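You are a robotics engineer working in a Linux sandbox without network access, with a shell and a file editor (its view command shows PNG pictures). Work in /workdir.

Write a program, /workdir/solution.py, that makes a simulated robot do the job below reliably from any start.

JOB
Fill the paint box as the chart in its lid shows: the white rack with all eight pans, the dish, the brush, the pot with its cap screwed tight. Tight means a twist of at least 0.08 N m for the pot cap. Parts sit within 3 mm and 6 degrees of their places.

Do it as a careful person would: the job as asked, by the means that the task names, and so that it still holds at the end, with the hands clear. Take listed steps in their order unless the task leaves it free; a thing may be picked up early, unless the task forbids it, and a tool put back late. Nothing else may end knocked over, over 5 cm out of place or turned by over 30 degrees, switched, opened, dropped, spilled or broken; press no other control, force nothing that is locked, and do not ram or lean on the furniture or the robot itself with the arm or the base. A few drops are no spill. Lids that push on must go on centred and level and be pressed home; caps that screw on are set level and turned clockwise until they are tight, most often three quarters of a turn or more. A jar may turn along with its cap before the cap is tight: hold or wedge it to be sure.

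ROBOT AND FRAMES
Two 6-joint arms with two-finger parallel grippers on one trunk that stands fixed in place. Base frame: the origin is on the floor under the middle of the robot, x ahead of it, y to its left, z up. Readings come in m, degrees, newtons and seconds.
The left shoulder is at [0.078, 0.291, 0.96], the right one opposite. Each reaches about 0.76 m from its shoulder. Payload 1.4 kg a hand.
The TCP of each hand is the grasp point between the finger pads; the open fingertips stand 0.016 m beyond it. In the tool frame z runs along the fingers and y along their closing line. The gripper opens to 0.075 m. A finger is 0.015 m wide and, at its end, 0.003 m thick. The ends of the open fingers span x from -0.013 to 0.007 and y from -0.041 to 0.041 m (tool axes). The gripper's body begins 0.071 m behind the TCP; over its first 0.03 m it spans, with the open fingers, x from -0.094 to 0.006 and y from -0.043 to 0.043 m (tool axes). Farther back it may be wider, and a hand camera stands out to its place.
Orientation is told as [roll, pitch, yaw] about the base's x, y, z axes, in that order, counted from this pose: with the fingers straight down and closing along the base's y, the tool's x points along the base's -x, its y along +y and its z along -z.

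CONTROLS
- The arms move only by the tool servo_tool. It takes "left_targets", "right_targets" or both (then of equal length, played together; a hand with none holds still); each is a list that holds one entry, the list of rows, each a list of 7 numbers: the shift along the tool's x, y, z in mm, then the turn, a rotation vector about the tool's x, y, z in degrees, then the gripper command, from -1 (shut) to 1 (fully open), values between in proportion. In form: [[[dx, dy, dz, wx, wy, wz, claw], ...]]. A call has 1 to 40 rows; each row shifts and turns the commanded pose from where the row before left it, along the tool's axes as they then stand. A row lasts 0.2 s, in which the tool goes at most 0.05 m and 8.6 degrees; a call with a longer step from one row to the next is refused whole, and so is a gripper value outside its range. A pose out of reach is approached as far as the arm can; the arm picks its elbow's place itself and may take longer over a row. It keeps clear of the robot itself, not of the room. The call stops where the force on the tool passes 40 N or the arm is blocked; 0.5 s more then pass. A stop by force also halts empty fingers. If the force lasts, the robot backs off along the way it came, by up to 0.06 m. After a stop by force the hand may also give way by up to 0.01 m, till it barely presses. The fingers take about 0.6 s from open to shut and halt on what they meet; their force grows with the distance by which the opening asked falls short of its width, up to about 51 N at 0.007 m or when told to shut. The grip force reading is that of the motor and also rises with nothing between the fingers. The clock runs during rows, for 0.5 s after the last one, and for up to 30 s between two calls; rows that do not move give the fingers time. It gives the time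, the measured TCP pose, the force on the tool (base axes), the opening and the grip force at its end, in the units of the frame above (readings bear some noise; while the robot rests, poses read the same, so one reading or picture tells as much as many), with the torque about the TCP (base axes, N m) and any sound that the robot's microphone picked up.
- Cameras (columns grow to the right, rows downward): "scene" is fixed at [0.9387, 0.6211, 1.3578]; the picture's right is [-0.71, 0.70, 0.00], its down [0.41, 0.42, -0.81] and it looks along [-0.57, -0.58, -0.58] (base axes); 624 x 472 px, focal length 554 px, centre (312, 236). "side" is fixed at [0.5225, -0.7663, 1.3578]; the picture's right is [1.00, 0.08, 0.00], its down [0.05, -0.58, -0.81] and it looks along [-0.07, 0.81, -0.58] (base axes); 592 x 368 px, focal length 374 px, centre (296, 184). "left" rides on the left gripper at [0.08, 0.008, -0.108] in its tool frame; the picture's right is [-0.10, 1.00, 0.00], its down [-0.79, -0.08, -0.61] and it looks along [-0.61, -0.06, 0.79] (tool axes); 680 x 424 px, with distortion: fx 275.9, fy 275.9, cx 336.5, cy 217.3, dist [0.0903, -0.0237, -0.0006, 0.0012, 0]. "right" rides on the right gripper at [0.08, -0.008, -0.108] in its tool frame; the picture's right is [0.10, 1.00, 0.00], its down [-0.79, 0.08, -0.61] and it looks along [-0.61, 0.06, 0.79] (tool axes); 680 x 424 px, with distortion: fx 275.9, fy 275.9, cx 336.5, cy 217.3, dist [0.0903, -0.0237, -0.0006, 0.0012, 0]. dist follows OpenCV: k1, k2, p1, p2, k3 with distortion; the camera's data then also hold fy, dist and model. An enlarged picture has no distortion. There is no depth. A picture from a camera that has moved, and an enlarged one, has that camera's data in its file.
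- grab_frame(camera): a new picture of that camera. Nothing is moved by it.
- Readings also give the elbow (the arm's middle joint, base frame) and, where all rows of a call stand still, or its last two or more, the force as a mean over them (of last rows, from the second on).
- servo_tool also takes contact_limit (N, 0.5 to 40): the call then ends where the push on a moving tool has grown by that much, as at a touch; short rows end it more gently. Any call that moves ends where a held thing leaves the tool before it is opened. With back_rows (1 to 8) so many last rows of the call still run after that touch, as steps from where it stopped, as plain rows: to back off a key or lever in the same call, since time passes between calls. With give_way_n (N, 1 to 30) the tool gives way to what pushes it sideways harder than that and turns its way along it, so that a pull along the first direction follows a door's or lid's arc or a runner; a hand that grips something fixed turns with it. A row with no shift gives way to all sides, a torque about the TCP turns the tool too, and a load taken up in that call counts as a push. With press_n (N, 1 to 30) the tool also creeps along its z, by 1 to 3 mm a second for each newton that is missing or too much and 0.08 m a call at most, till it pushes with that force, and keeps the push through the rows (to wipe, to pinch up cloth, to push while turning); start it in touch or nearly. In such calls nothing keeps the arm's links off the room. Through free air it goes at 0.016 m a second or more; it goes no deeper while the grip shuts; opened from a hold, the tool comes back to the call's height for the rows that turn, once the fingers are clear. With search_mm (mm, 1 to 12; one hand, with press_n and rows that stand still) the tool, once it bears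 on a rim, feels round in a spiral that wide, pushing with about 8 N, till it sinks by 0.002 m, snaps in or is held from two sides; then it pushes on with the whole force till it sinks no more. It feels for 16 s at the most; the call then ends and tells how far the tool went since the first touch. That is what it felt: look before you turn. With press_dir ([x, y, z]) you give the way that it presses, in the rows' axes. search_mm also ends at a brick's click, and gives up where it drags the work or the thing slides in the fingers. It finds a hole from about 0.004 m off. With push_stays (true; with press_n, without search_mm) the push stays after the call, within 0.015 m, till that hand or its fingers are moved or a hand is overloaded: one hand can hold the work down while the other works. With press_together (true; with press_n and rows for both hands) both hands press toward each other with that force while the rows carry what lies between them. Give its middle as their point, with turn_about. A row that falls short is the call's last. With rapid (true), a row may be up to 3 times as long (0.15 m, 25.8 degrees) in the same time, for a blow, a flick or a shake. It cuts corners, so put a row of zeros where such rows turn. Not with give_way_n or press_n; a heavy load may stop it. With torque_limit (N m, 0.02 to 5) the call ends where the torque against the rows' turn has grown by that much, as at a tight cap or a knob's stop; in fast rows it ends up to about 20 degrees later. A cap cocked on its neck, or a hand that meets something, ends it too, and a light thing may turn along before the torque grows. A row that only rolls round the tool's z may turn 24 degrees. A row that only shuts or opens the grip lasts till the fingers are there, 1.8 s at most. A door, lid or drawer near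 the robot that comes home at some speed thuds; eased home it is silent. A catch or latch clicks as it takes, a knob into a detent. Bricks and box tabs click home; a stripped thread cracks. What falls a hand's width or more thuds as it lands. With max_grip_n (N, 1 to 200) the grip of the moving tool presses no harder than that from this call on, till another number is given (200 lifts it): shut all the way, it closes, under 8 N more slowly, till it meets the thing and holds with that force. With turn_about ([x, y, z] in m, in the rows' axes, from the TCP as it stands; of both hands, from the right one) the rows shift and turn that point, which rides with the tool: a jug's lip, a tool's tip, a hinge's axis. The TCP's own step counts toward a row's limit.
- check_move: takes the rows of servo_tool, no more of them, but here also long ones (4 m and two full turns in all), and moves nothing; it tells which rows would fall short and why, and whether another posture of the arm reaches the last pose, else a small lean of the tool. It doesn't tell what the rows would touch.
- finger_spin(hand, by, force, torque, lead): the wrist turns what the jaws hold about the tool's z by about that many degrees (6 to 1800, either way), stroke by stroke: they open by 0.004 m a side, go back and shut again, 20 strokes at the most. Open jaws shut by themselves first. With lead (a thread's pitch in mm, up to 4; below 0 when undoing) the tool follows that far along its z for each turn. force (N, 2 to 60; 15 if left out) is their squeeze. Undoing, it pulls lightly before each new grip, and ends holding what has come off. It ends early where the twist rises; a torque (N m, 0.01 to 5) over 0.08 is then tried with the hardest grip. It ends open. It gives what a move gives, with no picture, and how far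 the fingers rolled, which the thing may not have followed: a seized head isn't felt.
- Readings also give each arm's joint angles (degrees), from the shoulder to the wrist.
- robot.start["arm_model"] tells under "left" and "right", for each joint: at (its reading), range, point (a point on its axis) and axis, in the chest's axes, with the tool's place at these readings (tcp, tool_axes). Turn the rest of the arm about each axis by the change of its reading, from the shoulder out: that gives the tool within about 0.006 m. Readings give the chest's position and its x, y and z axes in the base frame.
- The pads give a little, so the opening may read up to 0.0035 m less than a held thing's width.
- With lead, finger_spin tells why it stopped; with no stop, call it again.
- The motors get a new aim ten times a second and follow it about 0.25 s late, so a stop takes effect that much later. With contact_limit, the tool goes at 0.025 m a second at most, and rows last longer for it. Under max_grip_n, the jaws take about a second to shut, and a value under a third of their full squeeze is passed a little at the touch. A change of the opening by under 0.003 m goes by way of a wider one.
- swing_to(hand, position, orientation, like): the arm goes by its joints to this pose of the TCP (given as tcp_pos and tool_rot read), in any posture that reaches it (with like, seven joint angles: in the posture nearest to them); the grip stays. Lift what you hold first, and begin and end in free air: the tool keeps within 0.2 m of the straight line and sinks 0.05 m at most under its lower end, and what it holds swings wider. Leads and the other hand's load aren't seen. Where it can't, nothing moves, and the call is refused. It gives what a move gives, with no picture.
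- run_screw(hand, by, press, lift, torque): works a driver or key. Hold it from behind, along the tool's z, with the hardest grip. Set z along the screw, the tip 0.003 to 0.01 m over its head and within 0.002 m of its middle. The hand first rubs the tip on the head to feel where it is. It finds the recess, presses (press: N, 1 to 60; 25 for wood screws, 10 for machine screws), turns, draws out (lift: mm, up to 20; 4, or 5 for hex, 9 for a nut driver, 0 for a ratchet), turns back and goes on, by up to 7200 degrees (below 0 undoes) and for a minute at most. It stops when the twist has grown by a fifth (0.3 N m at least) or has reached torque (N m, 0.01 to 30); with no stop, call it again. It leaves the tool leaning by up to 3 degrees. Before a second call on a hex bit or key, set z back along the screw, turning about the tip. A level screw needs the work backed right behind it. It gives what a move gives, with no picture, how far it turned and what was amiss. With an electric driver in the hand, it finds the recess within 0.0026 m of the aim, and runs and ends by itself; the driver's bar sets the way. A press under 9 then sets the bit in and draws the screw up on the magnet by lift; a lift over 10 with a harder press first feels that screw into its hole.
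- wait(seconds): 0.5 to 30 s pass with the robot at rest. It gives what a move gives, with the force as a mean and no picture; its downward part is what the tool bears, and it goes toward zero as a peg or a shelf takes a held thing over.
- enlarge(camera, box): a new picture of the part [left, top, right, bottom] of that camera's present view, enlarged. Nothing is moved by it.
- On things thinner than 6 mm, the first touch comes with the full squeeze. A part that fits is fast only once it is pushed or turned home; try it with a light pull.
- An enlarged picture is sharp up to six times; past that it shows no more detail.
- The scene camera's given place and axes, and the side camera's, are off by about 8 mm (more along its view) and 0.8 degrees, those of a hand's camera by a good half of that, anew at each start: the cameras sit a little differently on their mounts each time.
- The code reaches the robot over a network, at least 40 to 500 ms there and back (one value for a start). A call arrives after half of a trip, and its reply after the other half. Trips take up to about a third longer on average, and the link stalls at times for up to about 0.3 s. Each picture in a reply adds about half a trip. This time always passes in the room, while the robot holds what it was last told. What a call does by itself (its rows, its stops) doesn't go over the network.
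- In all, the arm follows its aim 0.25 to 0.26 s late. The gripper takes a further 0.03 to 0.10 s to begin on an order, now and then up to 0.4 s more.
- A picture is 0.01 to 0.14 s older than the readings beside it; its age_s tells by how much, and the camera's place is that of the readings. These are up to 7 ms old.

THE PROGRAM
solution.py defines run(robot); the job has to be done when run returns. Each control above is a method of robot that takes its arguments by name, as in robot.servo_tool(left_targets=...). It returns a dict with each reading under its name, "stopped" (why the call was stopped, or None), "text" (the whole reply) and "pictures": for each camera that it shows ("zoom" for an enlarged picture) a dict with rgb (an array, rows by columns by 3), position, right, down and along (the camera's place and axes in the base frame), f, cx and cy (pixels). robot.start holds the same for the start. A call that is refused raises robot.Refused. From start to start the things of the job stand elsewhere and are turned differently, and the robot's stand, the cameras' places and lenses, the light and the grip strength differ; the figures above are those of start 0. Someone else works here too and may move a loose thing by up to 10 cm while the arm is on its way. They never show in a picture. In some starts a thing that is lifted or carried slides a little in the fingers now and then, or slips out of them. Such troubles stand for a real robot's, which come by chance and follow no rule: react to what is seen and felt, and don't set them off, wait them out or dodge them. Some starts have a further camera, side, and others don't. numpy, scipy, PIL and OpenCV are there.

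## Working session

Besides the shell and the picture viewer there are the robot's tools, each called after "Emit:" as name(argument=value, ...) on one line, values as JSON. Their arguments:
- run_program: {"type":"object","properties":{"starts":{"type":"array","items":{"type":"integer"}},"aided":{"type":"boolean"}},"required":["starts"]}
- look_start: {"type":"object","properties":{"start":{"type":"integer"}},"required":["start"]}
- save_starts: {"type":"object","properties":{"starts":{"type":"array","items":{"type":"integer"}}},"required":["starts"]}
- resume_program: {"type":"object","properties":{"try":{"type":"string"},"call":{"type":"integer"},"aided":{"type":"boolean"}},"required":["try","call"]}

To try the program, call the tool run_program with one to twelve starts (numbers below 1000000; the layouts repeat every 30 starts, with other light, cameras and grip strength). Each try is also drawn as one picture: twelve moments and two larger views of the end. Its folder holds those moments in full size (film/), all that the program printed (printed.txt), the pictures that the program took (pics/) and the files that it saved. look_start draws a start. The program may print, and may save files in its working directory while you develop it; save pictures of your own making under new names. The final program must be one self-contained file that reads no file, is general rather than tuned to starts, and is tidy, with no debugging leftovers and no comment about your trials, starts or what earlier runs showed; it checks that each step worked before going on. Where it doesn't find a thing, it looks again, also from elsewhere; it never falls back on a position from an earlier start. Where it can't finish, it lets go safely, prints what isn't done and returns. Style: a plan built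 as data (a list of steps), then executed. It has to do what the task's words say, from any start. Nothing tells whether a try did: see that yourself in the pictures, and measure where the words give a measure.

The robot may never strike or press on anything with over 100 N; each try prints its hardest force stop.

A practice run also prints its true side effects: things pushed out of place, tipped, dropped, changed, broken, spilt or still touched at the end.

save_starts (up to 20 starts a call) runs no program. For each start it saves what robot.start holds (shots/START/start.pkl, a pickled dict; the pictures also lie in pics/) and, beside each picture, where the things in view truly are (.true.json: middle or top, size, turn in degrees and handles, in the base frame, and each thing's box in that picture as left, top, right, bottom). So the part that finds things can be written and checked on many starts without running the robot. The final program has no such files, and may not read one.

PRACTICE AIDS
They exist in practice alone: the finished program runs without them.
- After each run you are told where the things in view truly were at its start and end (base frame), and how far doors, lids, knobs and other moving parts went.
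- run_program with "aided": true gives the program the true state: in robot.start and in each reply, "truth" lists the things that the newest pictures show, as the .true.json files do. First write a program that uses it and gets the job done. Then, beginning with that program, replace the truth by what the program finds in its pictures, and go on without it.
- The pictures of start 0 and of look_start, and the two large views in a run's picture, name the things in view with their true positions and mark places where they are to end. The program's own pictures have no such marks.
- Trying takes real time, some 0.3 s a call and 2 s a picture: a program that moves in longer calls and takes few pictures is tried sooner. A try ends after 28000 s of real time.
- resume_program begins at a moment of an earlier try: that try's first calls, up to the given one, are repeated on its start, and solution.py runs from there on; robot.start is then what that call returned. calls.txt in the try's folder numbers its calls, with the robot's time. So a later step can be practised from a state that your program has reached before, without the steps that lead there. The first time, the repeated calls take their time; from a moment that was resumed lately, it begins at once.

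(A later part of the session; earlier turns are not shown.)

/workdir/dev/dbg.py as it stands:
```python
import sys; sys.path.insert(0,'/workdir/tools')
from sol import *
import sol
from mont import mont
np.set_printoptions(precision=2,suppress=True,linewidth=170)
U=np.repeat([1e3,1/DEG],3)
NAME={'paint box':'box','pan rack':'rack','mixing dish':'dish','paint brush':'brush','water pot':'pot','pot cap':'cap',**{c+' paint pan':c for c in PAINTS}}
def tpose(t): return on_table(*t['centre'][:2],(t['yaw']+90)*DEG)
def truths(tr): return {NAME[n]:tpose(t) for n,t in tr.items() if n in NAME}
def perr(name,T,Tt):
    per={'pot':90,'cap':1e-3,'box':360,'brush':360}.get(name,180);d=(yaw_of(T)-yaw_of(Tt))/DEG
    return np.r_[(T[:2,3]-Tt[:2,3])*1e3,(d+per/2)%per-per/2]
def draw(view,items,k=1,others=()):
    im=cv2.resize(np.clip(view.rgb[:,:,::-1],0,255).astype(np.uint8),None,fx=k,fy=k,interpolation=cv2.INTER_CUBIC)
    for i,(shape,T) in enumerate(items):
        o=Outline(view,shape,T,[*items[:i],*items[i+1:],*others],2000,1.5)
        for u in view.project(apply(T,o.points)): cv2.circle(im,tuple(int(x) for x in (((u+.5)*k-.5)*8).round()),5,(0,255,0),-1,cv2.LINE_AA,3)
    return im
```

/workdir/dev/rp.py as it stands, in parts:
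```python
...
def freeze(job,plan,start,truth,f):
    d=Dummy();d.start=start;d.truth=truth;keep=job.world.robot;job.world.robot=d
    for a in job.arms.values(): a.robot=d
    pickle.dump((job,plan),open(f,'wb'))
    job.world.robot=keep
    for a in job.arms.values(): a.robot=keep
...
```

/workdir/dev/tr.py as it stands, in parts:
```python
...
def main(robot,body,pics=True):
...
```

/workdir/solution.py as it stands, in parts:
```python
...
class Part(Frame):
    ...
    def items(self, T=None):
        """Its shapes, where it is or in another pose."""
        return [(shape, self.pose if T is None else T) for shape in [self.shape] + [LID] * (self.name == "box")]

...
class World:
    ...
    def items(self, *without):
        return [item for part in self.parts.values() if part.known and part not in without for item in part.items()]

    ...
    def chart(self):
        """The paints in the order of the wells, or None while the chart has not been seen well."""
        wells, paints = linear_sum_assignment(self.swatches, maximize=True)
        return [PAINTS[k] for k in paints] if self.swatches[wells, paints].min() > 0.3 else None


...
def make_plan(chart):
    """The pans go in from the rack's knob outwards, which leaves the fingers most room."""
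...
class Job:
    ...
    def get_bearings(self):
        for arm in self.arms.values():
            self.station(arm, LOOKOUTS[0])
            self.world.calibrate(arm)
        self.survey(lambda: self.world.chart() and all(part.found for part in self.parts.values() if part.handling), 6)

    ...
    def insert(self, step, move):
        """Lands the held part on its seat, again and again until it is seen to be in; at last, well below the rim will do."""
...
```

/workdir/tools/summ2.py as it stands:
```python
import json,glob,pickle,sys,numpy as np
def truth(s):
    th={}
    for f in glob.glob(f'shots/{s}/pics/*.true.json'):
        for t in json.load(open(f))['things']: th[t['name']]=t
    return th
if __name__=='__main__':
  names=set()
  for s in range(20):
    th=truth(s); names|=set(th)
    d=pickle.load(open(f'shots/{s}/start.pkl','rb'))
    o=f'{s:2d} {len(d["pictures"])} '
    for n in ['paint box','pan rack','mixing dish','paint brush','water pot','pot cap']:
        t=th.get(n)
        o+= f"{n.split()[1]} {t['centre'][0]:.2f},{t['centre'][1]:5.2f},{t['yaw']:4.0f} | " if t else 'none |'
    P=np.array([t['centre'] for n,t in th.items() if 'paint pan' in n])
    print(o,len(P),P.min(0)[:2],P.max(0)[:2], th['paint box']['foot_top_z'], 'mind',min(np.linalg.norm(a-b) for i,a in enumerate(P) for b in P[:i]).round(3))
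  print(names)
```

```bash
cd /workdir; ls runs/036_start24 runs/036_start24/film; ls runs/036_start24/pics | wc -l; ls runs/036_start24/pics | head; cat tools/wrapper.py; cat dev/rp.py; cat dev/tr.py
```

```text
runs/036_start24:
calls.txt
film
film.png
pics
printed.txt
solution.py

runs/036_start24/film:
00_0s.png
01_39s.png
02_77s.png
03_127s.png
04_181s.png
05_265s.png
06_415s.png
07_582s.png
08_772s.png
09_906s.png
10_1066s.png
11_1206s.png
314
000_left.json
000_left.png
000_right.json
000_right.png
000_scene.json
000_scene.png
000_side.json
000_side.png
002_zoom.json
002_zoom.png
import sys; sys.path.insert(0,'/workdir/dev')
from tr import *
def body(robot,G):
    sol.ATTEMPTS=3;G.limit=1800
    sol.run(robot)
def run(robot): main(robot,body)
"""replay a run up to a call, pickle the job"""
import sys,os; sys.path.insert(0,'/workdir/dev')
from dbg import *
from rec import *
class Halt(BaseException): pass
class Dummy:
    Refused=Replay.Refused
def replay(run,call):
    R=Replay(run);box={}
    o=sol.choose_move
    def cm(*a):
        if R.i>=call: raise Halt()
        return o(*a)
    sol.choose_move=cm
    job=Job(R);sol.ATTEMPTS=3
    try:
        job.carry_out()
    except Halt: pass
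    sol.choose_move=o
    freeze(job,job.plan,R.start,R.truth,f'/workdir/runs/{run}/job{R.i}.pkl')
def freeze(job,plan,start,truth,f):
    d=Dummy();d.start=start;d.truth=truth;keep=job.world.robot;job.world.robot=d
    for a in job.arms.values(): a.robot=d
    pickle.dump((job,plan),open(f,'wb'))
    job.world.robot=keep
    for a in job.arms.values(): a.robot=keep
def thaw(f):
    import __main__;__main__.Dummy=Dummy
    job,plan=pickle.load(open('/workdir/runs/'+f,'rb'))
    for p in job.parts.values(): p.grasps=[(RAKE if g==RAKE else g,h) for g,h in p.grasps]
    return job,plan
if __name__=='__main__': replay(sys.argv[1],int(sys.argv[2]))
"""dev: wraps the job with logging"""
import sys,time,traceback,os
from dbg import *
from rec import Rec
class T: pass
class Halt(BaseException): pass
INV={b:a for a,b in NAME.items()}
def install(robot,pics=True):
    G=T();G.robot=robot;G.n=0;G.job=None
    os.makedirs('dbg',exist_ok=True)
    def clock():
        for n,k,r in robot.log[::-1]:
            if 'clock' in r: return r['clock']
    def P(*a): print('[%d %.0f]'%(len(robot.log)-1,clock()),*a,file=G.f,flush=True)
    G.P=P;G.f=open('trace.txt','w')
    def wrap(cls,name,after=None,before=None):
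        o=getattr(cls,name)
        def f(self,*a,**k):
            if before: before(self,*a,**k)
            r=o(self,*a,**k)
            if after: after(self,r,*a,**k)
            return r
        setattr(cls,name,f)
    def lean(m): return np.arccos(-m.hold[2,2])/DEG*np.sign(LEANS[m.grasp%len(LEANS)]+1e-6)
    def terr(part):
        t=robot.truth.get(INV.get(part.name))
        return '' if not t else 'err %s z %.3f tilt %s'%(perr(part.name,part.pose,tpose(t)).round(1),t['centre'][2],t['tilt'])
    wrap(Job,'approach',before=lambda s,m:P('PICK',m.part.name,m.arm.hand,'w',m.grip.width,'lean %.0f cost %.1f %.1f'%(lean(m),m.pick.cost,m.place.cost if m.place else -1),'HANDOVER' if m.taking else 'spot' if m.spot is not None else '','q',(m.arm.posture(m.part.pose@m.pick.turn@m.hold)/DEG).round()),
        after=lambda s,r,m:P(' approached',r,terr(m.part)))
    wrap(Job,'lift',after=lambda s,r,m:P(' held w %.1f'%(m.arm.width*1e3),'in hand',offset(m.part.local,inverse(m.hold))*U))
    def tru(part,home,seat):
        if INV[part.name] not in robot.truth or INV[home.name] not in robot.truth: return ''
        R=robot.truth[INV[home.name]];t=robot.truth[INV[part.name]];Th=tpose(R);Th[2,3]=R['foot_top_z'][0]
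        per={'pot':90,'rack':180}.get(home.name,360)*DEG;d=yaw_of(home.pose)-yaw_of(Th);Th=Th@pose(Rz(np.round(d/per)*per))
        p=apply(inverse(Th),np.array(t['centre']))-seat[:3,3];p[2]-=part.shape.middle[2]
        return 'true %s yaw %.0f tilt %s'%((p*1e3).round(1),t['yaw']-R['yaw'],t['tilt'])
    G.tru=tru
    def off(part,home,seat): return (offset(inverse(home.pose)@part.pose,seat)*U).round(1)
    wrap(Job,'sight',after=lambda s,r,m,home,seat:P('  sight',off(m.part,home,seat),'q',G.q[-2:],tru(m.part,home,seat)))
    def cs(s,r,view,parts):
        for p in parts:
            st=[x for x in G.plan if x.part==p.name][0]
            P(' SEAT' if p.seat is not None else ' UNSEATED',p.name,G.fits.get(p.name),off(p,p.home,p.seat)if p.seat is not None else '',tru(p,p.home,st.seat))
    wrap(Job,'check_seats',after=cs)
    def wb(s): G.plan=s.plan
    wrap(Job,'work_through',before=wb)
    wrap(Job,'recover',before=lambda s,m:P(' recover',m.part.name,sys.exc_info()[1]))
    def att(action,*a):
        try: action(*a)
        except Trouble as t: P('TROUBLE',t)
        except Exception: P('TROUBLE BUG');traceback.print_exc(file=G.f);print(traceback.format_exc()[-300:])
    sol.attempt=att
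    def lim(s,*a,**k):
        if clock()>G.limit: raise Halt()
    G.limit=2300;wrap(World,'view',before=lim)
    wrap(Job,'look_about',before=lambda s,p:P(' ABOUT',p.name,terr(p)))
    def ls(s,r,v,st):
        if s.parts[st.part].found: P('   found on seat',st.part,s.parts[st.part].seat is not None)
    wrap(Job,'look_on_seat',after=ls)
    wrap(World,'rummage',after=lambda s,r,v,p:P('   rummage',p.name,[round(g.score,2) for g in r]))
    wrap(World,'bear_out',after=lambda s,r,v,p,g:P('   rummage borne out',p.name,'found' if p.found else 'no',terr(p),'tilt %.0f z %.3f'%(np.arccos(np.clip(p.pose[2,2],-1,1))/DEG,apply(p.pose,p.shape.middle)[2])))
    wrap(World,'tell_side',after=lambda s,r,v,p:P('   side found',p.name,r,'up %.2f'%p.pose[2,2],terr(p)))
    wrap(Job,'rake',before=lambda s,m:P(' RAKE',m.part.name,robot.truth[INV[m.part.name]]['centre'] if INV[m.part.name] in robot.truth else ''),after=lambda s,r,m:P(' set raked',m.part.found,m.part.pose[:2,3]*1e3,robot.truth[INV[m.part.name]]['centre'] if INV[m.part.name] in robot.truth else '',terr(m.part)))
    wrap(Job,'clasp',before=lambda s,m,t,q:m.part.name=='cap' and q not in(15,25) and P('   squeeze',q))
    wrap(Job,'set_down',before=lambda s,m:P(' set down at',m.spot[:2,3]*1e3,round(yaw_of(m.spot)/DEG)),after=lambda s,r,m:P(' set',m.part.pose[:2,3]*1e3,terr(m.part)))
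    wrap(Job,'wind',after=lambda s,r,st,m,u:P('   LOG %.1f'%(s.depth(st)/MM),r,tru(m.part,s.parts['pot'],st.seat)))
    wrap(Frame,'surprise',after=lambda s,r,*a:P('   surprise %.1f'%r))
    wrap(Arm,'glide',after=lambda s,r,X,*a,**k:np.abs(s.error(X,PAD)[:3]).max()>.003 and P('  glide err',(s.error(X,PAD)*U).round(1)))
    G.nud=0
    def nb(s,c): G.nud+=1
    wrap(Arm,'nudge_joints',before=nb)
    def sa(s,r,X,p,t): (G.nud>4 or np.abs(s.error(X,p)*U/t).max()>1) and P('  settle',G.nud,(s.error(X,p)*U).round(1));G.nud=0
    wrap(Arm,'settle',after=sa)
    def pb(s,*a,**k): G.T0=s.tool.pose
    wrap(Arm,'press',before=pb,after=lambda s,r,*a,**k:P('  press moved',(offset(s.tool.pose@shift(*PAD),G.T0@shift(*PAD))*U).round(1),'F',robot.log[-2][2].get(s.hand+'_wrist_force')))
    def snd(s,r,*a,**k):
        x={k:v for k,v in r.items() if 'sound' in k or 'hear' in k}
        if x: P('   SOUND',x)
    wrap(Arm,'send',after=snd)
    def tb(s,v,p): G.was=p.found
    wrap(World,'track',before=tb,after=lambda s,r,v,p:(not p.found or not p.small and p.handling and 'q0.' in G.fits.get(p.name,'') and float(G.fits[p.name][1:5])<.5 and float(G.fits[p.name][-4:])>.3) and P('   LOST' if not p.found else '   weak',p.name,G.fits[p.name],terr(p)))
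    G.q=[];G.view=None;G.fits={}
    def oa(s,r,view,part,*a):
        G.q.append(float(round(r.quality,2)));G.fits[part.name]='q%.2f c%.2f s%.2f'%(r.quality,r.colours,r.shown)
        if r.quality<GOOD_FIT and r.shown>.5: P('   poor',part.name,'%.2f %.2f'%(r.quality,r.shown))
    wrap(World,'observe',after=oa)
    def db(s,v,p,*a,**k): G.before=p.local
    wrap(World,'detect',before=db,after=lambda s,r,view,part,*a,**k:np.abs(part.local-G.before).max()>1e-9 and P('   found',part.name,(part.pose[:2,3]*1e3).round(),terr(part)))
    def flush():
        if G.view and pics:
            v,n=G.view;w=G.job.world;v.T=v.camera.pose
            cv2.imwrite('dbg/%04d.jpg'%n,draw(v,w.items()+w.hands(),1),[1,80])
        G.view=None
    G.flush=flush
    def va(s,r,*a,**k): G.view=(r,len(robot.log)-1)
    wrap(World,'view',before=lambda *a,**k:flush(),after=va)
    wrap(Arm,'send',before=lambda *a,**k:flush())
    def ji(s,r,*a): G.job=s
    wrap(Job,'__init__',after=ji)
    return G
def main(robot,body,pics=True):
    robot=Rec(robot);G=install(robot,pics);t0=time.process_time()
    try: body(robot,G)
    except Halt: print('HALT')
    except Exception: traceback.print_exc(file=G.f);print(traceback.format_exc()[-300:])
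    G.flush();G.P('cpu %.0f'%(time.process_time()-t0));robot.save()
    if G.job:
        t=G.job.world.table;cv2.imwrite('table.png',np.dstack([t.near_known*60,t.known*120,np.nan_to_num(t.covered)*255]).astype(np.uint8)[::-1,::-1])

def inject(G,names,seed=None,chance=1.0):
    """dev: lets go of a carried part at a random moment of its first carry"""
    robot=G.robot;rng=np.random.default_rng(seed or int(abs(robot.start['left_tcp_pos'][0])*1e5+robot.start['left_joint angles'][0]*10));G.left=None;todo=set(names)
    o=Job.lift
    def take(s,m):
        o(s,m)
        if m.part.name in todo and rng.random()<chance: todo.discard(m.part.name);G.left=[int(rng.uniform(1,75)),m]
    Job.lift=take
    inner=robot.__getattr__('servo_tool')
    def servo(**k):
        if G.left:
            n,m=G.left;key=m.arm.hand+'_targets'
            if not m.part.held: G.left=None
            elif key in k:
                rows=k[key][0]
                if n>=len(rows): G.left[0]-=len(rows)
                else:
                    G.left=None;claw=2*(m.grip.width+9)/75-1
                    r=inner(**{key:[(rows[:n]+[r[:6]+[claw] for r in rows[n:n+2]])]})
                    r=inner(**{key:[[[0]*6+[-1]]*2]});r['stopped']='dev drop'
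                    t=robot.truth[INV[m.part.name]];G.P('DROP',m.part.name,'from',(m.part.pose[:3,3]*1e3).round(),'to',t['centre'],t['tilt'])
                    return r
        return inner(**k)
    robot.servo_tool=servo
```

View /workdir/runs/036_start24/film.png

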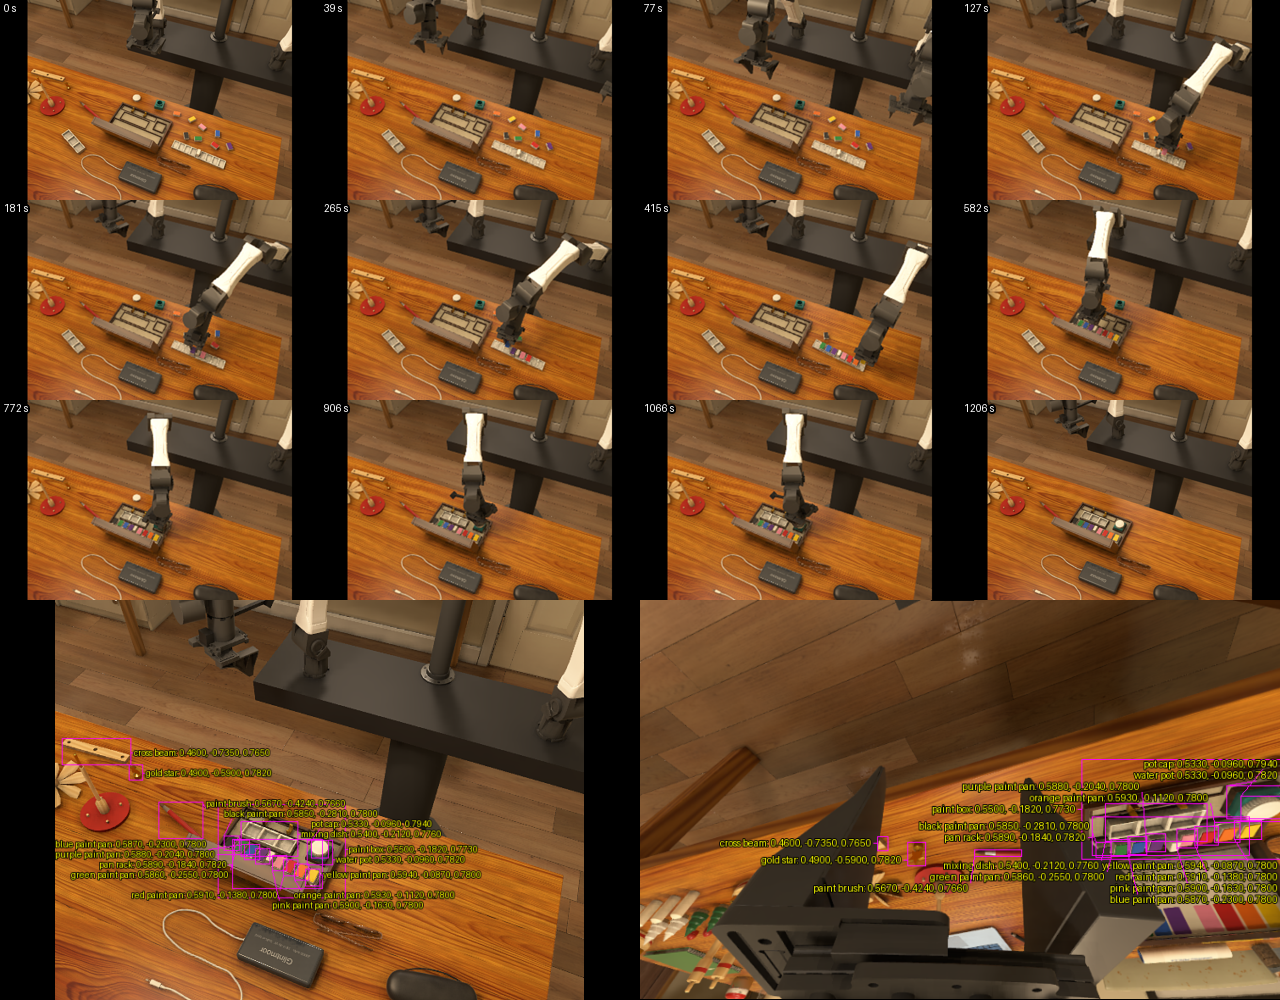

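View /workdir/runs/036_start25/film.png

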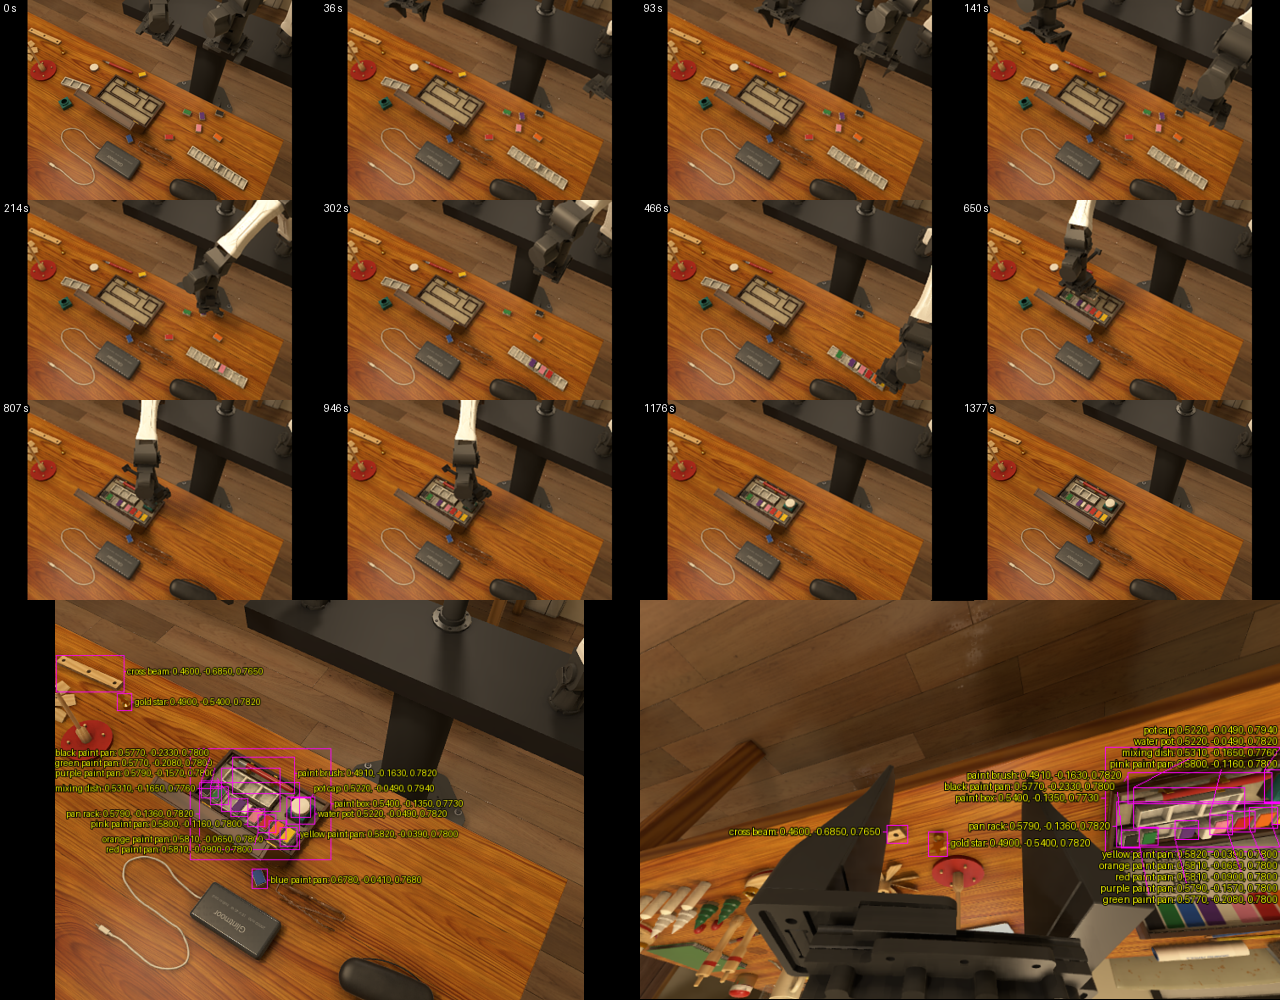

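View /workdir/runs/036_start28/film.png

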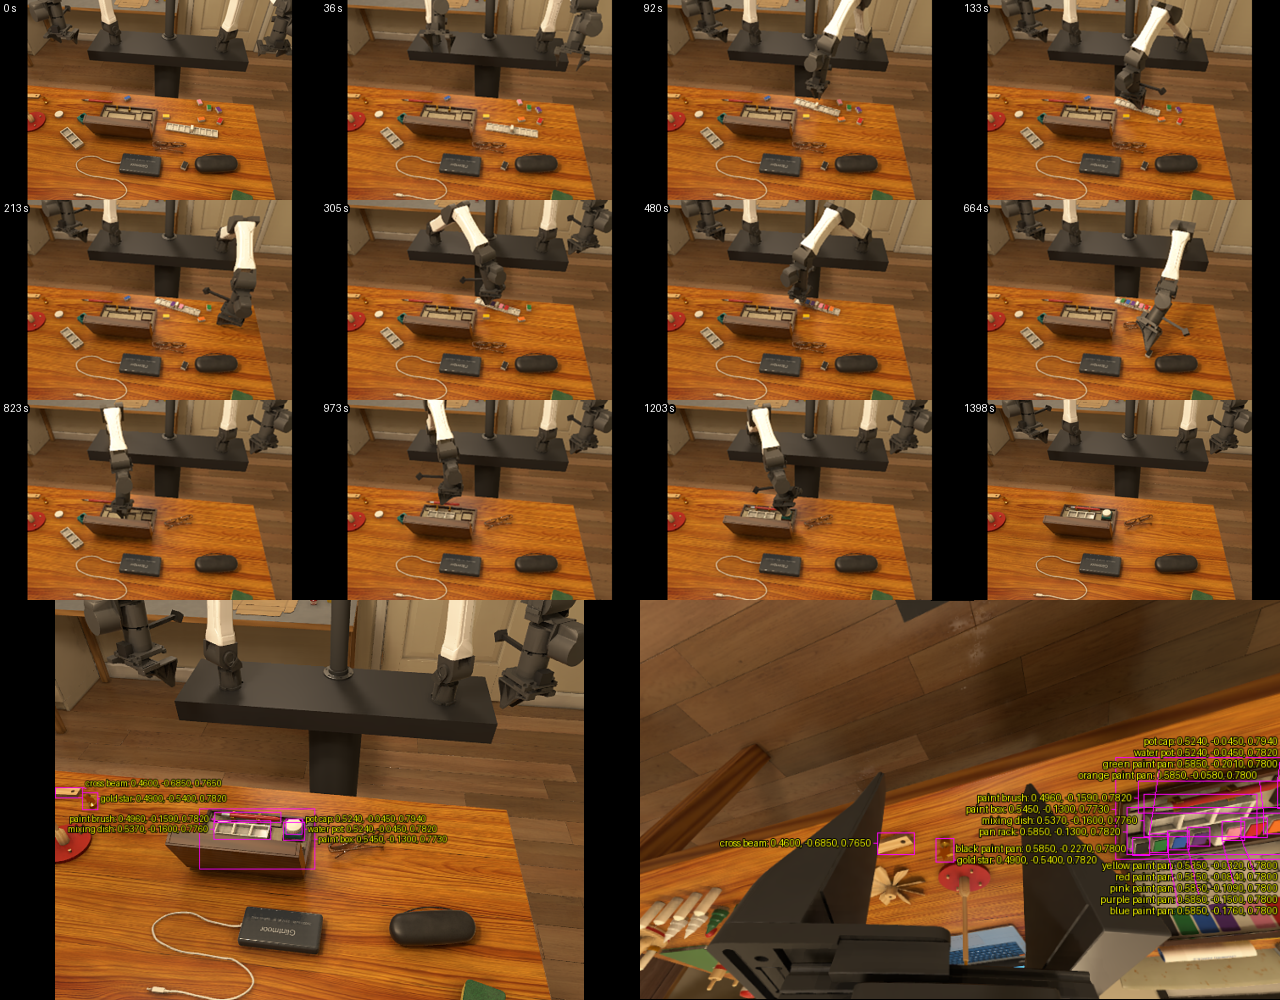

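```bash
cd /workdir && cat dev/dbg.py && cat tools/p6.py tools/p7.py tools/p8.py | head -120; cat > tools/wrap_survey.py <<'E'
import sys; sys.path.insert(0,'/workdir/dev')
from tr import *
import rp
def body(robot,G):
    job=Job(robot);job.get_bearings();job.plan=make_plan(job.world.chart())
    rp.freeze(job,job.plan,{k:v for k,v in robot.start.items()},robot.truth,'job.pkl')
def run(robot): main(robot,body)
E
cp tools/wrap_survey.py solution.py
```

```text
import sys; sys.path.insert(0,'/workdir/tools')
from sol import *
import sol
from mont import mont
np.set_printoptions(precision=2,suppress=True,linewidth=170)
U=np.repeat([1e3,1/DEG],3)
NAME={'paint box':'box','pan rack':'rack','mixing dish':'dish','paint brush':'brush','water pot':'pot','pot cap':'cap',**{c+' paint pan':c for c in PAINTS}}
def tpose(t): return on_table(*t['centre'][:2],(t['yaw']+90)*DEG)
def truths(tr): return {NAME[n]:tpose(t) for n,t in tr.items() if n in NAME}
def perr(name,T,Tt):
    per={'pot':90,'cap':1e-3,'box':360,'brush':360}.get(name,180);d=(yaw_of(T)-yaw_of(Tt))/DEG
    return np.r_[(T[:2,3]-Tt[:2,3])*1e3,(d+per/2)%per-per/2]
def draw(view,items,k=1,others=()):
    im=cv2.resize(np.clip(view.rgb[:,:,::-1],0,255).astype(np.uint8),None,fx=k,fy=k,interpolation=cv2.INTER_CUBIC)
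    for i,(shape,T) in enumerate(items):
        o=Outline(view,shape,T,[*items[:i],*items[i+1:],*others],2000,1.5)
        for u in view.project(apply(T,o.points)): cv2.circle(im,tuple(int(x) for x in (((u+.5)*k-.5)*8).round()),5,(0,255,0),-1,cv2.LINE_AA,3)
    return im
import sys; sys.path.insert(0,'/workdir/dev')
from p2 import *
import glob,json
for n in range(20):
    job,tr=setup(n);B=job.parts['box'].pose;out=''
    for k,t in tr.items():
        if k not in NAME and 'lid' not in k:
            p=apply(inverse(B),np.array(t['centre']))*1e3
            if np.hypot(p[0],p[1])<420: out+=' %s(%.0f,%.0f)%s'%(k[:14],p[0],p[1],t.get('size') if n<3 else '')
    print(n,out)
import sys; sys.path.insert(0,'/workdir/dev'); sys.path.insert(0,'/workdir/tools')
from p3 import *
for n,name in [(0,'pot'),(9,'cap'),(16,'cap')]:
    job,tr=setup(n);t0=time.time();print(n,simulate(job,['pot','cap']),'%.0fs'%(time.time()-t0))
"""offline: righting plans for fallen pot/cap/dish"""
import sys,time; sys.path.insert(0,'/workdir/tools')
from p3 import *
rng=np.random.default_rng(int(sys.argv[1]))
def ln(T): return np.arcsin(-T[2,0])/DEG
for n in map(int,sys.argv[2:]):
  for name,face in (('pot',Rx(np.pi)),('pot',Rx(np.pi/2)),('cap',Rx(np.pi)),('dish',Rx(np.pi)),('dish',Ry(np.pi/2))):
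    job,tr=setup(n);w=job.world;w.table.grazed_by=lambda p:False;fake_table(job);plan=make_plan(PAINTS)
    part=job.parts[name];step=[s for s in plan if s.part==name][0]
    if not part.found: continue
    for s in plan[:plan.index(step)]:
        p=job.parts[s.part];p.reset(s.seat,spread(1,1,1,1),job.parts[s.home]);p.found=p.ever_found=True;p.seat=s.seat
    xy=part.pose[:2,3]*.5+.5*np.array([.45,np.sign(part.pose[1,3])*.3]) if rng.random()<.7 else part.pose[:2,3]
    part.reset(on_table(*xy,rng.uniform(0,6.3))@part.lying(face),spread(1,1,1,1));t0=time.time();line='%d %s %s %s:'%(n,name,face[2].round(),part.pose[:2,3].round(2))
    try:
        for k in range(7):
            m=choose_move(w,part,step,job.grudges)
            line+=' %s:%s%.0f/%.0f'%(m.part.name[:3],m.arm.hand[0],m.grip.width,ln(m.part.pose@m.pick.turn@m.hold))
            if m.spot is None: line+=' SEAT';break
            if m.taking:
                t=m.taking;line+=' HAND at %s q %s q %s w%.0f lean %.0f'%(m.spot[:3,3].round(2),(m.arm.posture(m.spot@m.hold)/DEG).round(),(t.arm.posture(m.spot@t.pick.turn@t.hold)/DEG).round(),t.grip.width,lean(t));break
            line+='>%.0f@%.2f,%.2f(%.0f)'%(ln(m.spot@m.place.turn@m.hold),*m.spot[:2,3],m.cost);m.part.reset(m.spot,spread(1,1,1,1));m.part.rest()
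    except Trouble as t: line+=' **%s**'%t
    print(line,'%.0fs'%(time.time()-t0),flush=True)
```

Emit:
run_program(starts=[24,25,28], aided=true)

```text
start 24: the program ran to its end; ended at 40 s after 18 calls; force stops 0; side effects: none; picture: runs/037_start24/film.png
truly, at the start (base frame, m): paint box middle [0.55, -0.182, 0.773], turned -93.0 degrees; pan rack middle [0.588, 0.093, 0.774], turned -93.0 degrees; yellow paint pan middle [0.44, 0.02, 0.768], turned -128.0 degrees; orange paint pan middle [0.437, -0.053, 0.768], turned -168.0 degrees; red paint pan middle [0.527, 0.145, 0.768], turned 159.0 degrees; pink paint pan middle [0.461, 0.073, 0.768], turned 156.0 degrees; purple paint pan middle [0.508, 0.202, 0.768], turned 123.0 degrees; blue paint pan middle [0.469, 0.142, 0.768], turned 103.0 degrees; green paint pan middle [0.523, 0.073, 0.768], turned -158.0 degrees; black paint pan middle [0.529, 0.023, 0.768], turned 117.0 degrees; mixing dish middle [0.732, -0.399, 0.768], turned -113.0 degrees; water pot middle [0.421, -0.142, 0.774], turned 6.0 degrees; paint brush middle [0.567, -0.424, 0.766], turned -110.0 degrees; pot cap middle [0.422, -0.258, 0.766], turned -49.0 degrees; paint box lid middle [0.662, -0.187, 0.836], turned to 110.0 degrees (shut 0.0, open 110.0)
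truly, at the end (base frame, m): paint box middle [0.55, -0.182, 0.773], turned -93.0 degrees; pan rack middle [0.588, 0.093, 0.774], turned -93.0 degrees; yellow paint pan middle [0.44, 0.02, 0.768], turned -128.0 degrees; orange paint pan middle [0.437, -0.053, 0.768], turned -168.0 degrees; red paint pan middle [0.527, 0.145, 0.768], turned 159.0 degrees; pink paint pan middle [0.461, 0.073, 0.768], turned 156.0 degrees; purple paint pan middle [0.508, 0.202, 0.768], turned 123.0 degrees; blue paint pan middle [0.469, 0.142, 0.768], turned 103.0 degrees; green paint pan middle [0.523, 0.073, 0.768], turned -158.0 degrees; black paint pan middle [0.529, 0.023, 0.768], turned 117.0 degrees; mixing dish middle [0.732, -0.399, 0.768], turned -113.0 degrees; water pot middle [0.421, -0.142, 0.774], turned 6.0 degrees; paint brush middle [0.567, -0.424, 0.766], turned -110.0 degrees; pot cap middle [0.422, -0.258, 0.766], turned -49.0 degrees; gold star middle [0.49, -0.59, 0.782], turned -91.0 degrees; paint box lid middle [0.662, -0.187, 0.836], turned to 110.0 degrees (shut 0.0, open 110.0)
truly, parts that move: paint box lid turns from 0 (shut) to 110 (open) degrees: 110 at the start, 110 to 110 on the way, 110 at the end

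start 25: the program ran to its end; ended at 146 s after 54 calls; force stops 0; side effects: none; picture: runs/037_start25/film.png
truly, at the start (base frame, m): paint box middle [0.54, -0.135, 0.773], turned -92.0 degrees; pan rack middle [0.603, 0.279, 0.774], turned 87.0 degrees; yellow paint pan middle [0.408, -0.163, 0.768], turned -132.0 degrees; orange paint pan middle [0.502, 0.235, 0.768], turned 171.0 degrees; red paint pan middle [0.596, 0.08, 0.768], turned 33.0 degrees; pink paint pan middle [0.506, 0.157, 0.768], turned -67.0 degrees; purple paint pan middle [0.453, 0.145, 0.768], turned 123.0 degrees; blue paint pan middle [0.678, -0.041, 0.768], turned -35.0 degrees; green paint pan middle [0.469, 0.088, 0.768], turned -173.0 degrees; black paint pan middle [0.407, 0.198, 0.768], turned -172.0 degrees; mixing dish middle [0.597, -0.371, 0.768], turned -80.0 degrees; water pot middle [0.688, -0.346, 0.774], turned -112.0 degrees; paint brush middle [0.427, -0.284, 0.766], turned -85.0 degrees; pot cap middle [0.484, -0.365, 0.766], turned -4.0 degrees; paint box lid middle [0.653, -0.138, 0.836], turned to 110.0 degrees (shut 0.0, open 110.0); folded glasses middle [0.678, 0.07, 0.781], turned -86.0 degrees
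truly, at the end (base frame, m): paint box middle [0.54, -0.135, 0.773], turned -92.0 degrees; pan rack middle [0.603, 0.279, 0.774], turned 87.0 degrees; yellow paint pan middle [0.408, -0.163, 0.768], turned -132.0 degrees; orange paint pan middle [0.502, 0.235, 0.768], turned 171.0 degrees; red paint pan middle [0.596, 0.08, 0.768], turned 33.0 degrees; pink paint pan middle [0.506, 0.157, 0.768], turned -67.0 degrees; purple paint pan middle [0.453, 0.145, 0.768], turned 123.0 degrees; blue paint pan middle [0.678, -0.041, 0.768], turned -35.0 degrees; green paint pan middle [0.469, 0.088, 0.768], turned -173.0 degrees; black paint pan middle [0.407, 0.198, 0.768], turned -172.0 degrees; mixing dish middle [0.597, -0.371, 0.768], turned -80.0 degrees; water pot middle [0.688, -0.346, 0.774], turned -112.0 degrees; paint brush middle [0.427, -0.284, 0.766], turned -85.0 degrees; pot cap middle [0.484, -0.365, 0.766], turned -4.0 degrees; paint box lid middle [0.653, -0.138, 0.836], turned to 110.0 degrees (shut 0.0, open 110.0); glasses case middle [0.73, 0.25, 0.78], turned -80.0 degrees
truly, parts that move: paint box lid turns from 0 (shut) to 110 (open) degrees: 110 at the start, 110 to 110 on the way, 110 at the end

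start 28: the program ran to its end; ended at 45 s after 18 calls; force stops 0; side effects: none; picture: runs/037_start28/film.png
truly, at the start (base frame, m): paint box middle [0.545, -0.13, 0.773], turned -90.0 degrees; pan rack middle [0.572, 0.157, 0.774], turned -94.0 degrees; yellow paint pan middle [0.511, 0.041, 0.768], turned 6.0 degrees; orange paint pan middle [0.508, 0.198, 0.768], turned -163.0 degrees; red paint pan middle [0.508, 0.279, 0.768], turned -113.0 degrees; pink paint pan middle [0.4, 0.191, 0.768], turned -69.0 degrees; purple paint pan middle [0.44, 0.279, 0.768], turned 116.0 degrees; blue paint pan middle [0.417, -0.159, 0.768], turned 43.0 degrees; green paint pan middle [0.432, 0.235, 0.768], turned -90.0 degrees; black paint pan middle [0.746, 0.134, 0.768], turned -110.0 degrees; mixing dish middle [0.678, -0.335, 0.768], turned -126.0 degrees; water pot middle [0.571, -0.324, 0.774], turned -124.0 degrees; paint brush middle [0.45, -0.305, 0.766], turned -89.0 degrees; pot cap middle [0.557, -0.445, 0.766], turned 11.0 degrees; gold star middle [0.49, -0.54, 0.782], turned -91.0 degrees; cross beam middle [0.46, -0.685, 0.765], turned -86.0 degrees
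truly, at the end (base frame, m): paint box middle [0.545, -0.13, 0.773], turned -90.0 degrees; pan rack middle [0.572, 0.157, 0.774], turned -94.0 degrees; yellow paint pan middle [0.511, 0.041, 0.768], turned 6.0 degrees; orange paint pan middle [0.508, 0.198, 0.768], turned -163.0 degrees; red paint pan middle [0.508, 0.279, 0.768], turned -113.0 degrees; pink paint pan middle [0.4, 0.191, 0.768], turned -69.0 degrees; purple paint pan middle [0.44, 0.279, 0.768], turned 116.0 degrees; blue paint pan middle [0.417, -0.159, 0.768], turned 43.0 degrees; green paint pan middle [0.432, 0.235, 0.768], turned -90.0 degrees; black paint pan middle [0.746, 0.134, 0.768], turned -110.0 degrees; mixing dish middle [0.678, -0.335, 0.768], turned -126.0 degrees; water pot middle [0.571, -0.324, 0.774], turned -124.0 degrees; paint brush middle [0.45, -0.305, 0.766], turned -89.0 degrees; pot cap middle [0.557, -0.445, 0.766], turned 11.0 degrees; gold star middle [0.49, -0.54, 0.782], turned -91.0 degrees; turntable middle [0.61, -0.545, 0.858], turned -87.0 degrees
truly, parts that move: paint box lid turns from 0 (shut) to 110 (open) degrees: 110 at the start, 110 to 110 on the way, 110 at the end
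```

```bash
cd /workdir && cp dev/final036.py solution.py; cat tools/p2.py tools/p3.py; for s in 24 25 28; do echo == $s; cat runs/037_start$s/trace.txt; ls runs/037_start$s/dbg; done; python -c "
import cv2,numpy as np
ims=[cv2.imread(f'runs/037_start{s}/table.png') for s in (24,25,28)]
cv2.imwrite('/tmp/a.png',np.vstack(ims))"
```

```text
import sys,pickle,time; sys.path.insert(0,'/workdir/dev')
from dbg import *
from summ2 import truth
class Fake:
    def __init__(s,n): s.start=pickle.load(open(f'/workdir/shots/{n}/start.pkl','rb'))
def setup(n):
    job=Job(Fake(n));tr=truth(n)
    for name,T in truths(tr).items():
        if name in('box','rack') and abs(yaw_of(T))>np.pi/2: T=T@pose(Rz(np.pi))
        job.parts[name].reset(T,spread(1,1,1,1));job.parts[name].found=job.parts[name].ever_found=True
    return job,tr
if __name__=='__main__':
  for n in range(20):
    job,tr=setup(n);B=job.parts['box'].pose;line=[]
    T=B@shift(*np.array([*POCKETS['pot'][:2],7.8+20])*MM)
    for arm in job.arms.values():
        best=[]
        for lean in (0,8,16,24,30,36,42):
            ok=[]
            for h in range(-180,180,5):
                R=tool_axes(h*DEG,lean*DEG);X=T@pose(R,(*-(R@PAD)[:2],4*MM-(TIP_CORNERS@R[2]).min()));q=arm.posture(X)
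                ok.append(room(q)>3 and clearance(arm.body(q,.047),job.parts['box'].items())>0)
            run=max((len(list(g)) for k,g in itertools.groupby(ok+ok) if k),default=0);best.append(min(run,72)*5)
        line.append(best)
    print(n,(T[:2,3]*1e3).round(),line)
import sys,pickle,time; sys.path.insert(0,'/workdir/dev')
from p2 import *
def lean(m): return np.arccos(-m.hold[2,2])/DEG*np.sign(LEANS[m.grasp%len(LEANS)]+1e-6)
def fake_table(job):
    w=job.world;bx=job.parts['box'].pose[0,3]
    for p in job.parts.values():
        if p.found: w.table.bears(p)
    w.table.covered[:]=(TABLE_CELLS[...,0]>bx+.04)&(np.abs(TABLE_CELLS[...,1]-job.parts['box'].pose[1,3])>.21)
def simulate(job,only=None):
    w=job.world;w.table.grazed_by=lambda p:False;line='';fake_table(job);job.plan=make_plan(PAINTS);worst=0
    while step:=job.next_step():
        part,home=job.parts[step.part],job.parts[step.home]
        if part.found and (only is None or step.part in only):
            try:
                for k in range(6):
                    m=choose_move(w,part,step,job.grudges)
                    line+=' %s:%s%.0f/%.0f%s(%.0f)'%(m.part.name[:3],m.arm.hand[0],m.grip.width,lean(m),'s%.0f'%(m.place.sweep/DEG) if m.place.sweep else '',m.cost)
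                    if m.spot is None: break
                    line+='@%.2f,%.2f'%tuple(m.spot[:2,3])+(str((offset(m.spot,m.part.pose)/UNITS)[[0,1,5]].round()) if m.part.name=='box' else '');m.part.reset(m.spot,spread(1,1,1,1))
            except Trouble as t:
                line+=' **%s**'%t;job.failures[step.part]+=2;continue
        part.reset(step.seat,spread(1,1,1,1),home);part.found=part.ever_found=True;part.seat=step.seat
    return line
if __name__=='__main__':
  for n in map(int,sys.argv[1:]) if len(sys.argv)>1 else range(20):
    job,tr=setup(n);t0=time.time();print(n,simulate(job),'%.0fs'%(time.time()-t0),flush=True)
== 24
[5 8]    found box [ 547. -182.] err [-3.3 -0.  -0.6] z 0.773 tilt 0
[5 8]    found rack [597.  94.] err [ 9.2  0.9 -1.2] z 0.774 tilt 0
[6 8]    found pot [ 420. -140.] err [-0.6  1.9 -0.4] z 0.774 tilt 0
[8 8]    found red [532. 146.] err [ 5.   1.2 -0.7] z 0.768 tilt 0
[8 8]    found pink [464.  74.] err [ 3.4  1.3 -1.5] z 0.768 tilt 0
[8 8]    found purple [514. 204.] err [ 6.3  1.9 -1.1] z 0.768 tilt 0
[8 8]    found blue [473. 143.] err [ 4.1  1.3 -1.6] z 0.768 tilt 0
[8 8]    found green [526.  74.] err [ 3.3  0.6 -1.5] z 0.768 tilt 0
[8 8]    found cap [ 704. -443.] err [ 281.6 -184.6    0. ] z 0.766 tilt 0
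[9 8]    found stand [ 610. -594.] 
[10 8]    found brush [ 574. -399.] err [  6.7  24.9 179.3] z 0.766 tilt 15
[10 8]    found yellow [445.  23.] err [ 5.4  2.6 -0.7] z 0.768 tilt 0
[10 8]    found orange [442. -50.] err [ 5.2  3.  -1.3] z 0.768 tilt 0
[10 8]    found black [534.  25.] err [ 5.1  2.4 -0.3] z 0.768 tilt 0
[14 26]    found brush [ 567. -420.] err [-0.1  4.   1.6] z 0.766 tilt 15
[14 26]    weak brush q0.45 c0.97 s1.00 err [-0.1  4.   1.6] z 0.766 tilt 15
[14 26]    found dish [ 734. -398.] err [ 2.1  0.6 -1.1] z 0.768 tilt 0
[16 33]    weak brush q0.45 c0.97 s1.00 err [-0.6  4.1  1.7] z 0.766 tilt 15
[18 39] cpu 15
0002.jpg
0004.jpg
0005.jpg
0006.jpg
0007.jpg
0008.jpg
0009.jpg
0010.jpg
0012.jpg
0014.jpg
0016.jpg
0018.jpg
== 25
[5 6]    found box [ 549. -127.] err [8.7 8.2 2.3] z 0.773 tilt 0
[6 6]    found dish [ 611. -360.] err [14.  11.2  2.3] z 0.768 tilt 0
[8 6]    found yellow [ 417. -160.] err [8.6 3.4 2.5] z 0.768 tilt 0
[8 6]    found orange [499. 242.] err [-3.1  7.5  0.3] z 0.768 tilt 0
[8 6]    found red [598.  91.] err [ 2.  10.6  0.5] z 0.768 tilt 0
[8 6]    found pink [506. 164.] err [-0.3  7.4  1.7] z 0.768 tilt 0
[8 6]    found purple [453. 150.] err [0.3 5.3 2.4] z 0.768 tilt 0
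[8 6]    found green [470.  94.] err [1.3 5.9 2.2] z 0.768 tilt 0
[8 6]    found black [405. 202.] err [-2.3  3.9  1.5] z 0.768 tilt 0
[9 6]    found rack [605. 275.] err [ 1.9 -3.6 -0.9] z 0.774 tilt 0
[9 6]    found stand [ 593. -546.] 
[9 6]    found brush [ 414. -282.] err [-12.9   2.4  -1. ] z 0.766 tilt 15
[9 6]    found cap [ 471. -363.] err [-13.5   1.5   0. ] z 0.766 tilt 0
[11 20]    found pot [ 676. -346.] err [-12.4   0.   -5.5] z 0.774 tilt 0
[35 90]    found rack [594. 275.] err [-8.7 -3.8 -0.6] z 0.774 tilt 0
[54 145]    found blue [674. -41.] err [-4.4 -0.  -1.1] z 0.768 tilt 0
[54 145] cpu 37
0002.jpg
0004.jpg
0005.jpg
0006.jpg
0007.jpg
0008.jpg
0009.jpg
0011.jpg
0013.jpg
0015.jpg
0017.jpg
0019.jpg
0021.jpg
0023.jpg
0025.jpg
0027.jpg
0029.jpg
0031.jpg
0033.jpg
0035.jpg
0037.jpg
0039.jpg
0041.jpg
0043.jpg
0045.jpg
0047.jpg
0049.jpg
0051.jpg
0053.jpg
0054.jpg
== 28
[5 11]    found box [ 554. -118.] err [ 9.1 11.8  1.5] z 0.773 tilt 0
[5 11]    found rack [581. 171.] err [ 8.7 13.9  1.6] z 0.774 tilt 0
[7 11]    found pot [ 587. -313.] err [16.3 11.   1.1] z 0.774 tilt 0
[7 11]    found orange [511. 209.] err [ 3.  11.   1.9] z 0.768 tilt 0
[7 11]    found pink [403. 199.] err [3.3 7.9 0.1] z 0.768 tilt 0
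[7 11]    found purple [441. 287.] err [1.4 8.2 1.9] z 0.768 tilt 0
[7 11]    found blue [ 431. -154.] err [14.3  5.   1.5] z 0.768 tilt 0
[7 11]    found green [435. 243.] err [2.6 8.1 0.6] z 0.768 tilt 0
[8 11]    found black [753. 151.] err [ 6.6 16.8  2.2] z 0.768 tilt 0
[10 11]    found stand [ 631. -539.] 
[10 11]    found brush [ 463. -301.] err [12.9  3.8  2.6] z 0.766 tilt 15
[10 11]    found yellow [517.  46.] err [6.2 5.  1.9] z 0.768 tilt 0
[10 11]    found red [509. 285.] err [0.6 6.3 0.9] z 0.768 tilt 0
[10 11]    found cap [ 575. -439.] err [17.5  5.7 -0. ] z 0.766 tilt 0
[12 26]    found dish [ 694. -330.] err [15.8  4.8  0.8] z 0.768 tilt 0
[18 44] cpu 14
0002.jpg
0004.jpg
0005.jpg
0006.jpg
0007.jpg
0008.jpg
0009.jpg
0010.jpg
0012.jpg
0014.jpg
0016.jpg
0018.jpg
```

Emit:
save_starts(starts=[20,21,22,23,24,25,26,27,28,29])

```text
shots/20: start.pkl, pics/000_scene.true.json, pics/000_right.true.json, pics/000_left.true.json, pics/000_side.true.json
shots/21: start.pkl, pics/000_scene.true.json, pics/000_right.true.json, pics/000_left.true.json, pics/000_side.true.json
shots/22: start.pkl, pics/000_scene.true.json, pics/000_right.true.json, pics/000_left.true.json, pics/000_side.true.json
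shots/23: start.pkl, pics/000_scene.true.json, pics/000_right.true.json, pics/000_left.true.json, pics/000_side.true.json
shots/24: start.pkl, pics/000_scene.true.json, pics/000_right.true.json, pics/000_left.true.json, pics/000_side.true.json
shots/25: start.pkl, pics/000_scene.true.json, pics/000_right.true.json, pics/000_left.true.json, pics/000_side.true.json
shots/26: start.pkl, pics/000_scene.true.json, pics/000_right.true.json, pics/000_left.true.json, pics/000_side.true.json
shots/27: start.pkl, pics/000_scene.true.json, pics/000_right.true.json, pics/000_left.true.json, pics/000_side.true.json
shots/28: start.pkl, pics/000_scene.true.json, pics/000_right.true.json, pics/000_left.true.json, pics/000_side.true.json
shots/29: start.pkl, pics/000_scene.true.json, pics/000_right.true.json, pics/000_left.true.json, pics/000_side.true.json
```

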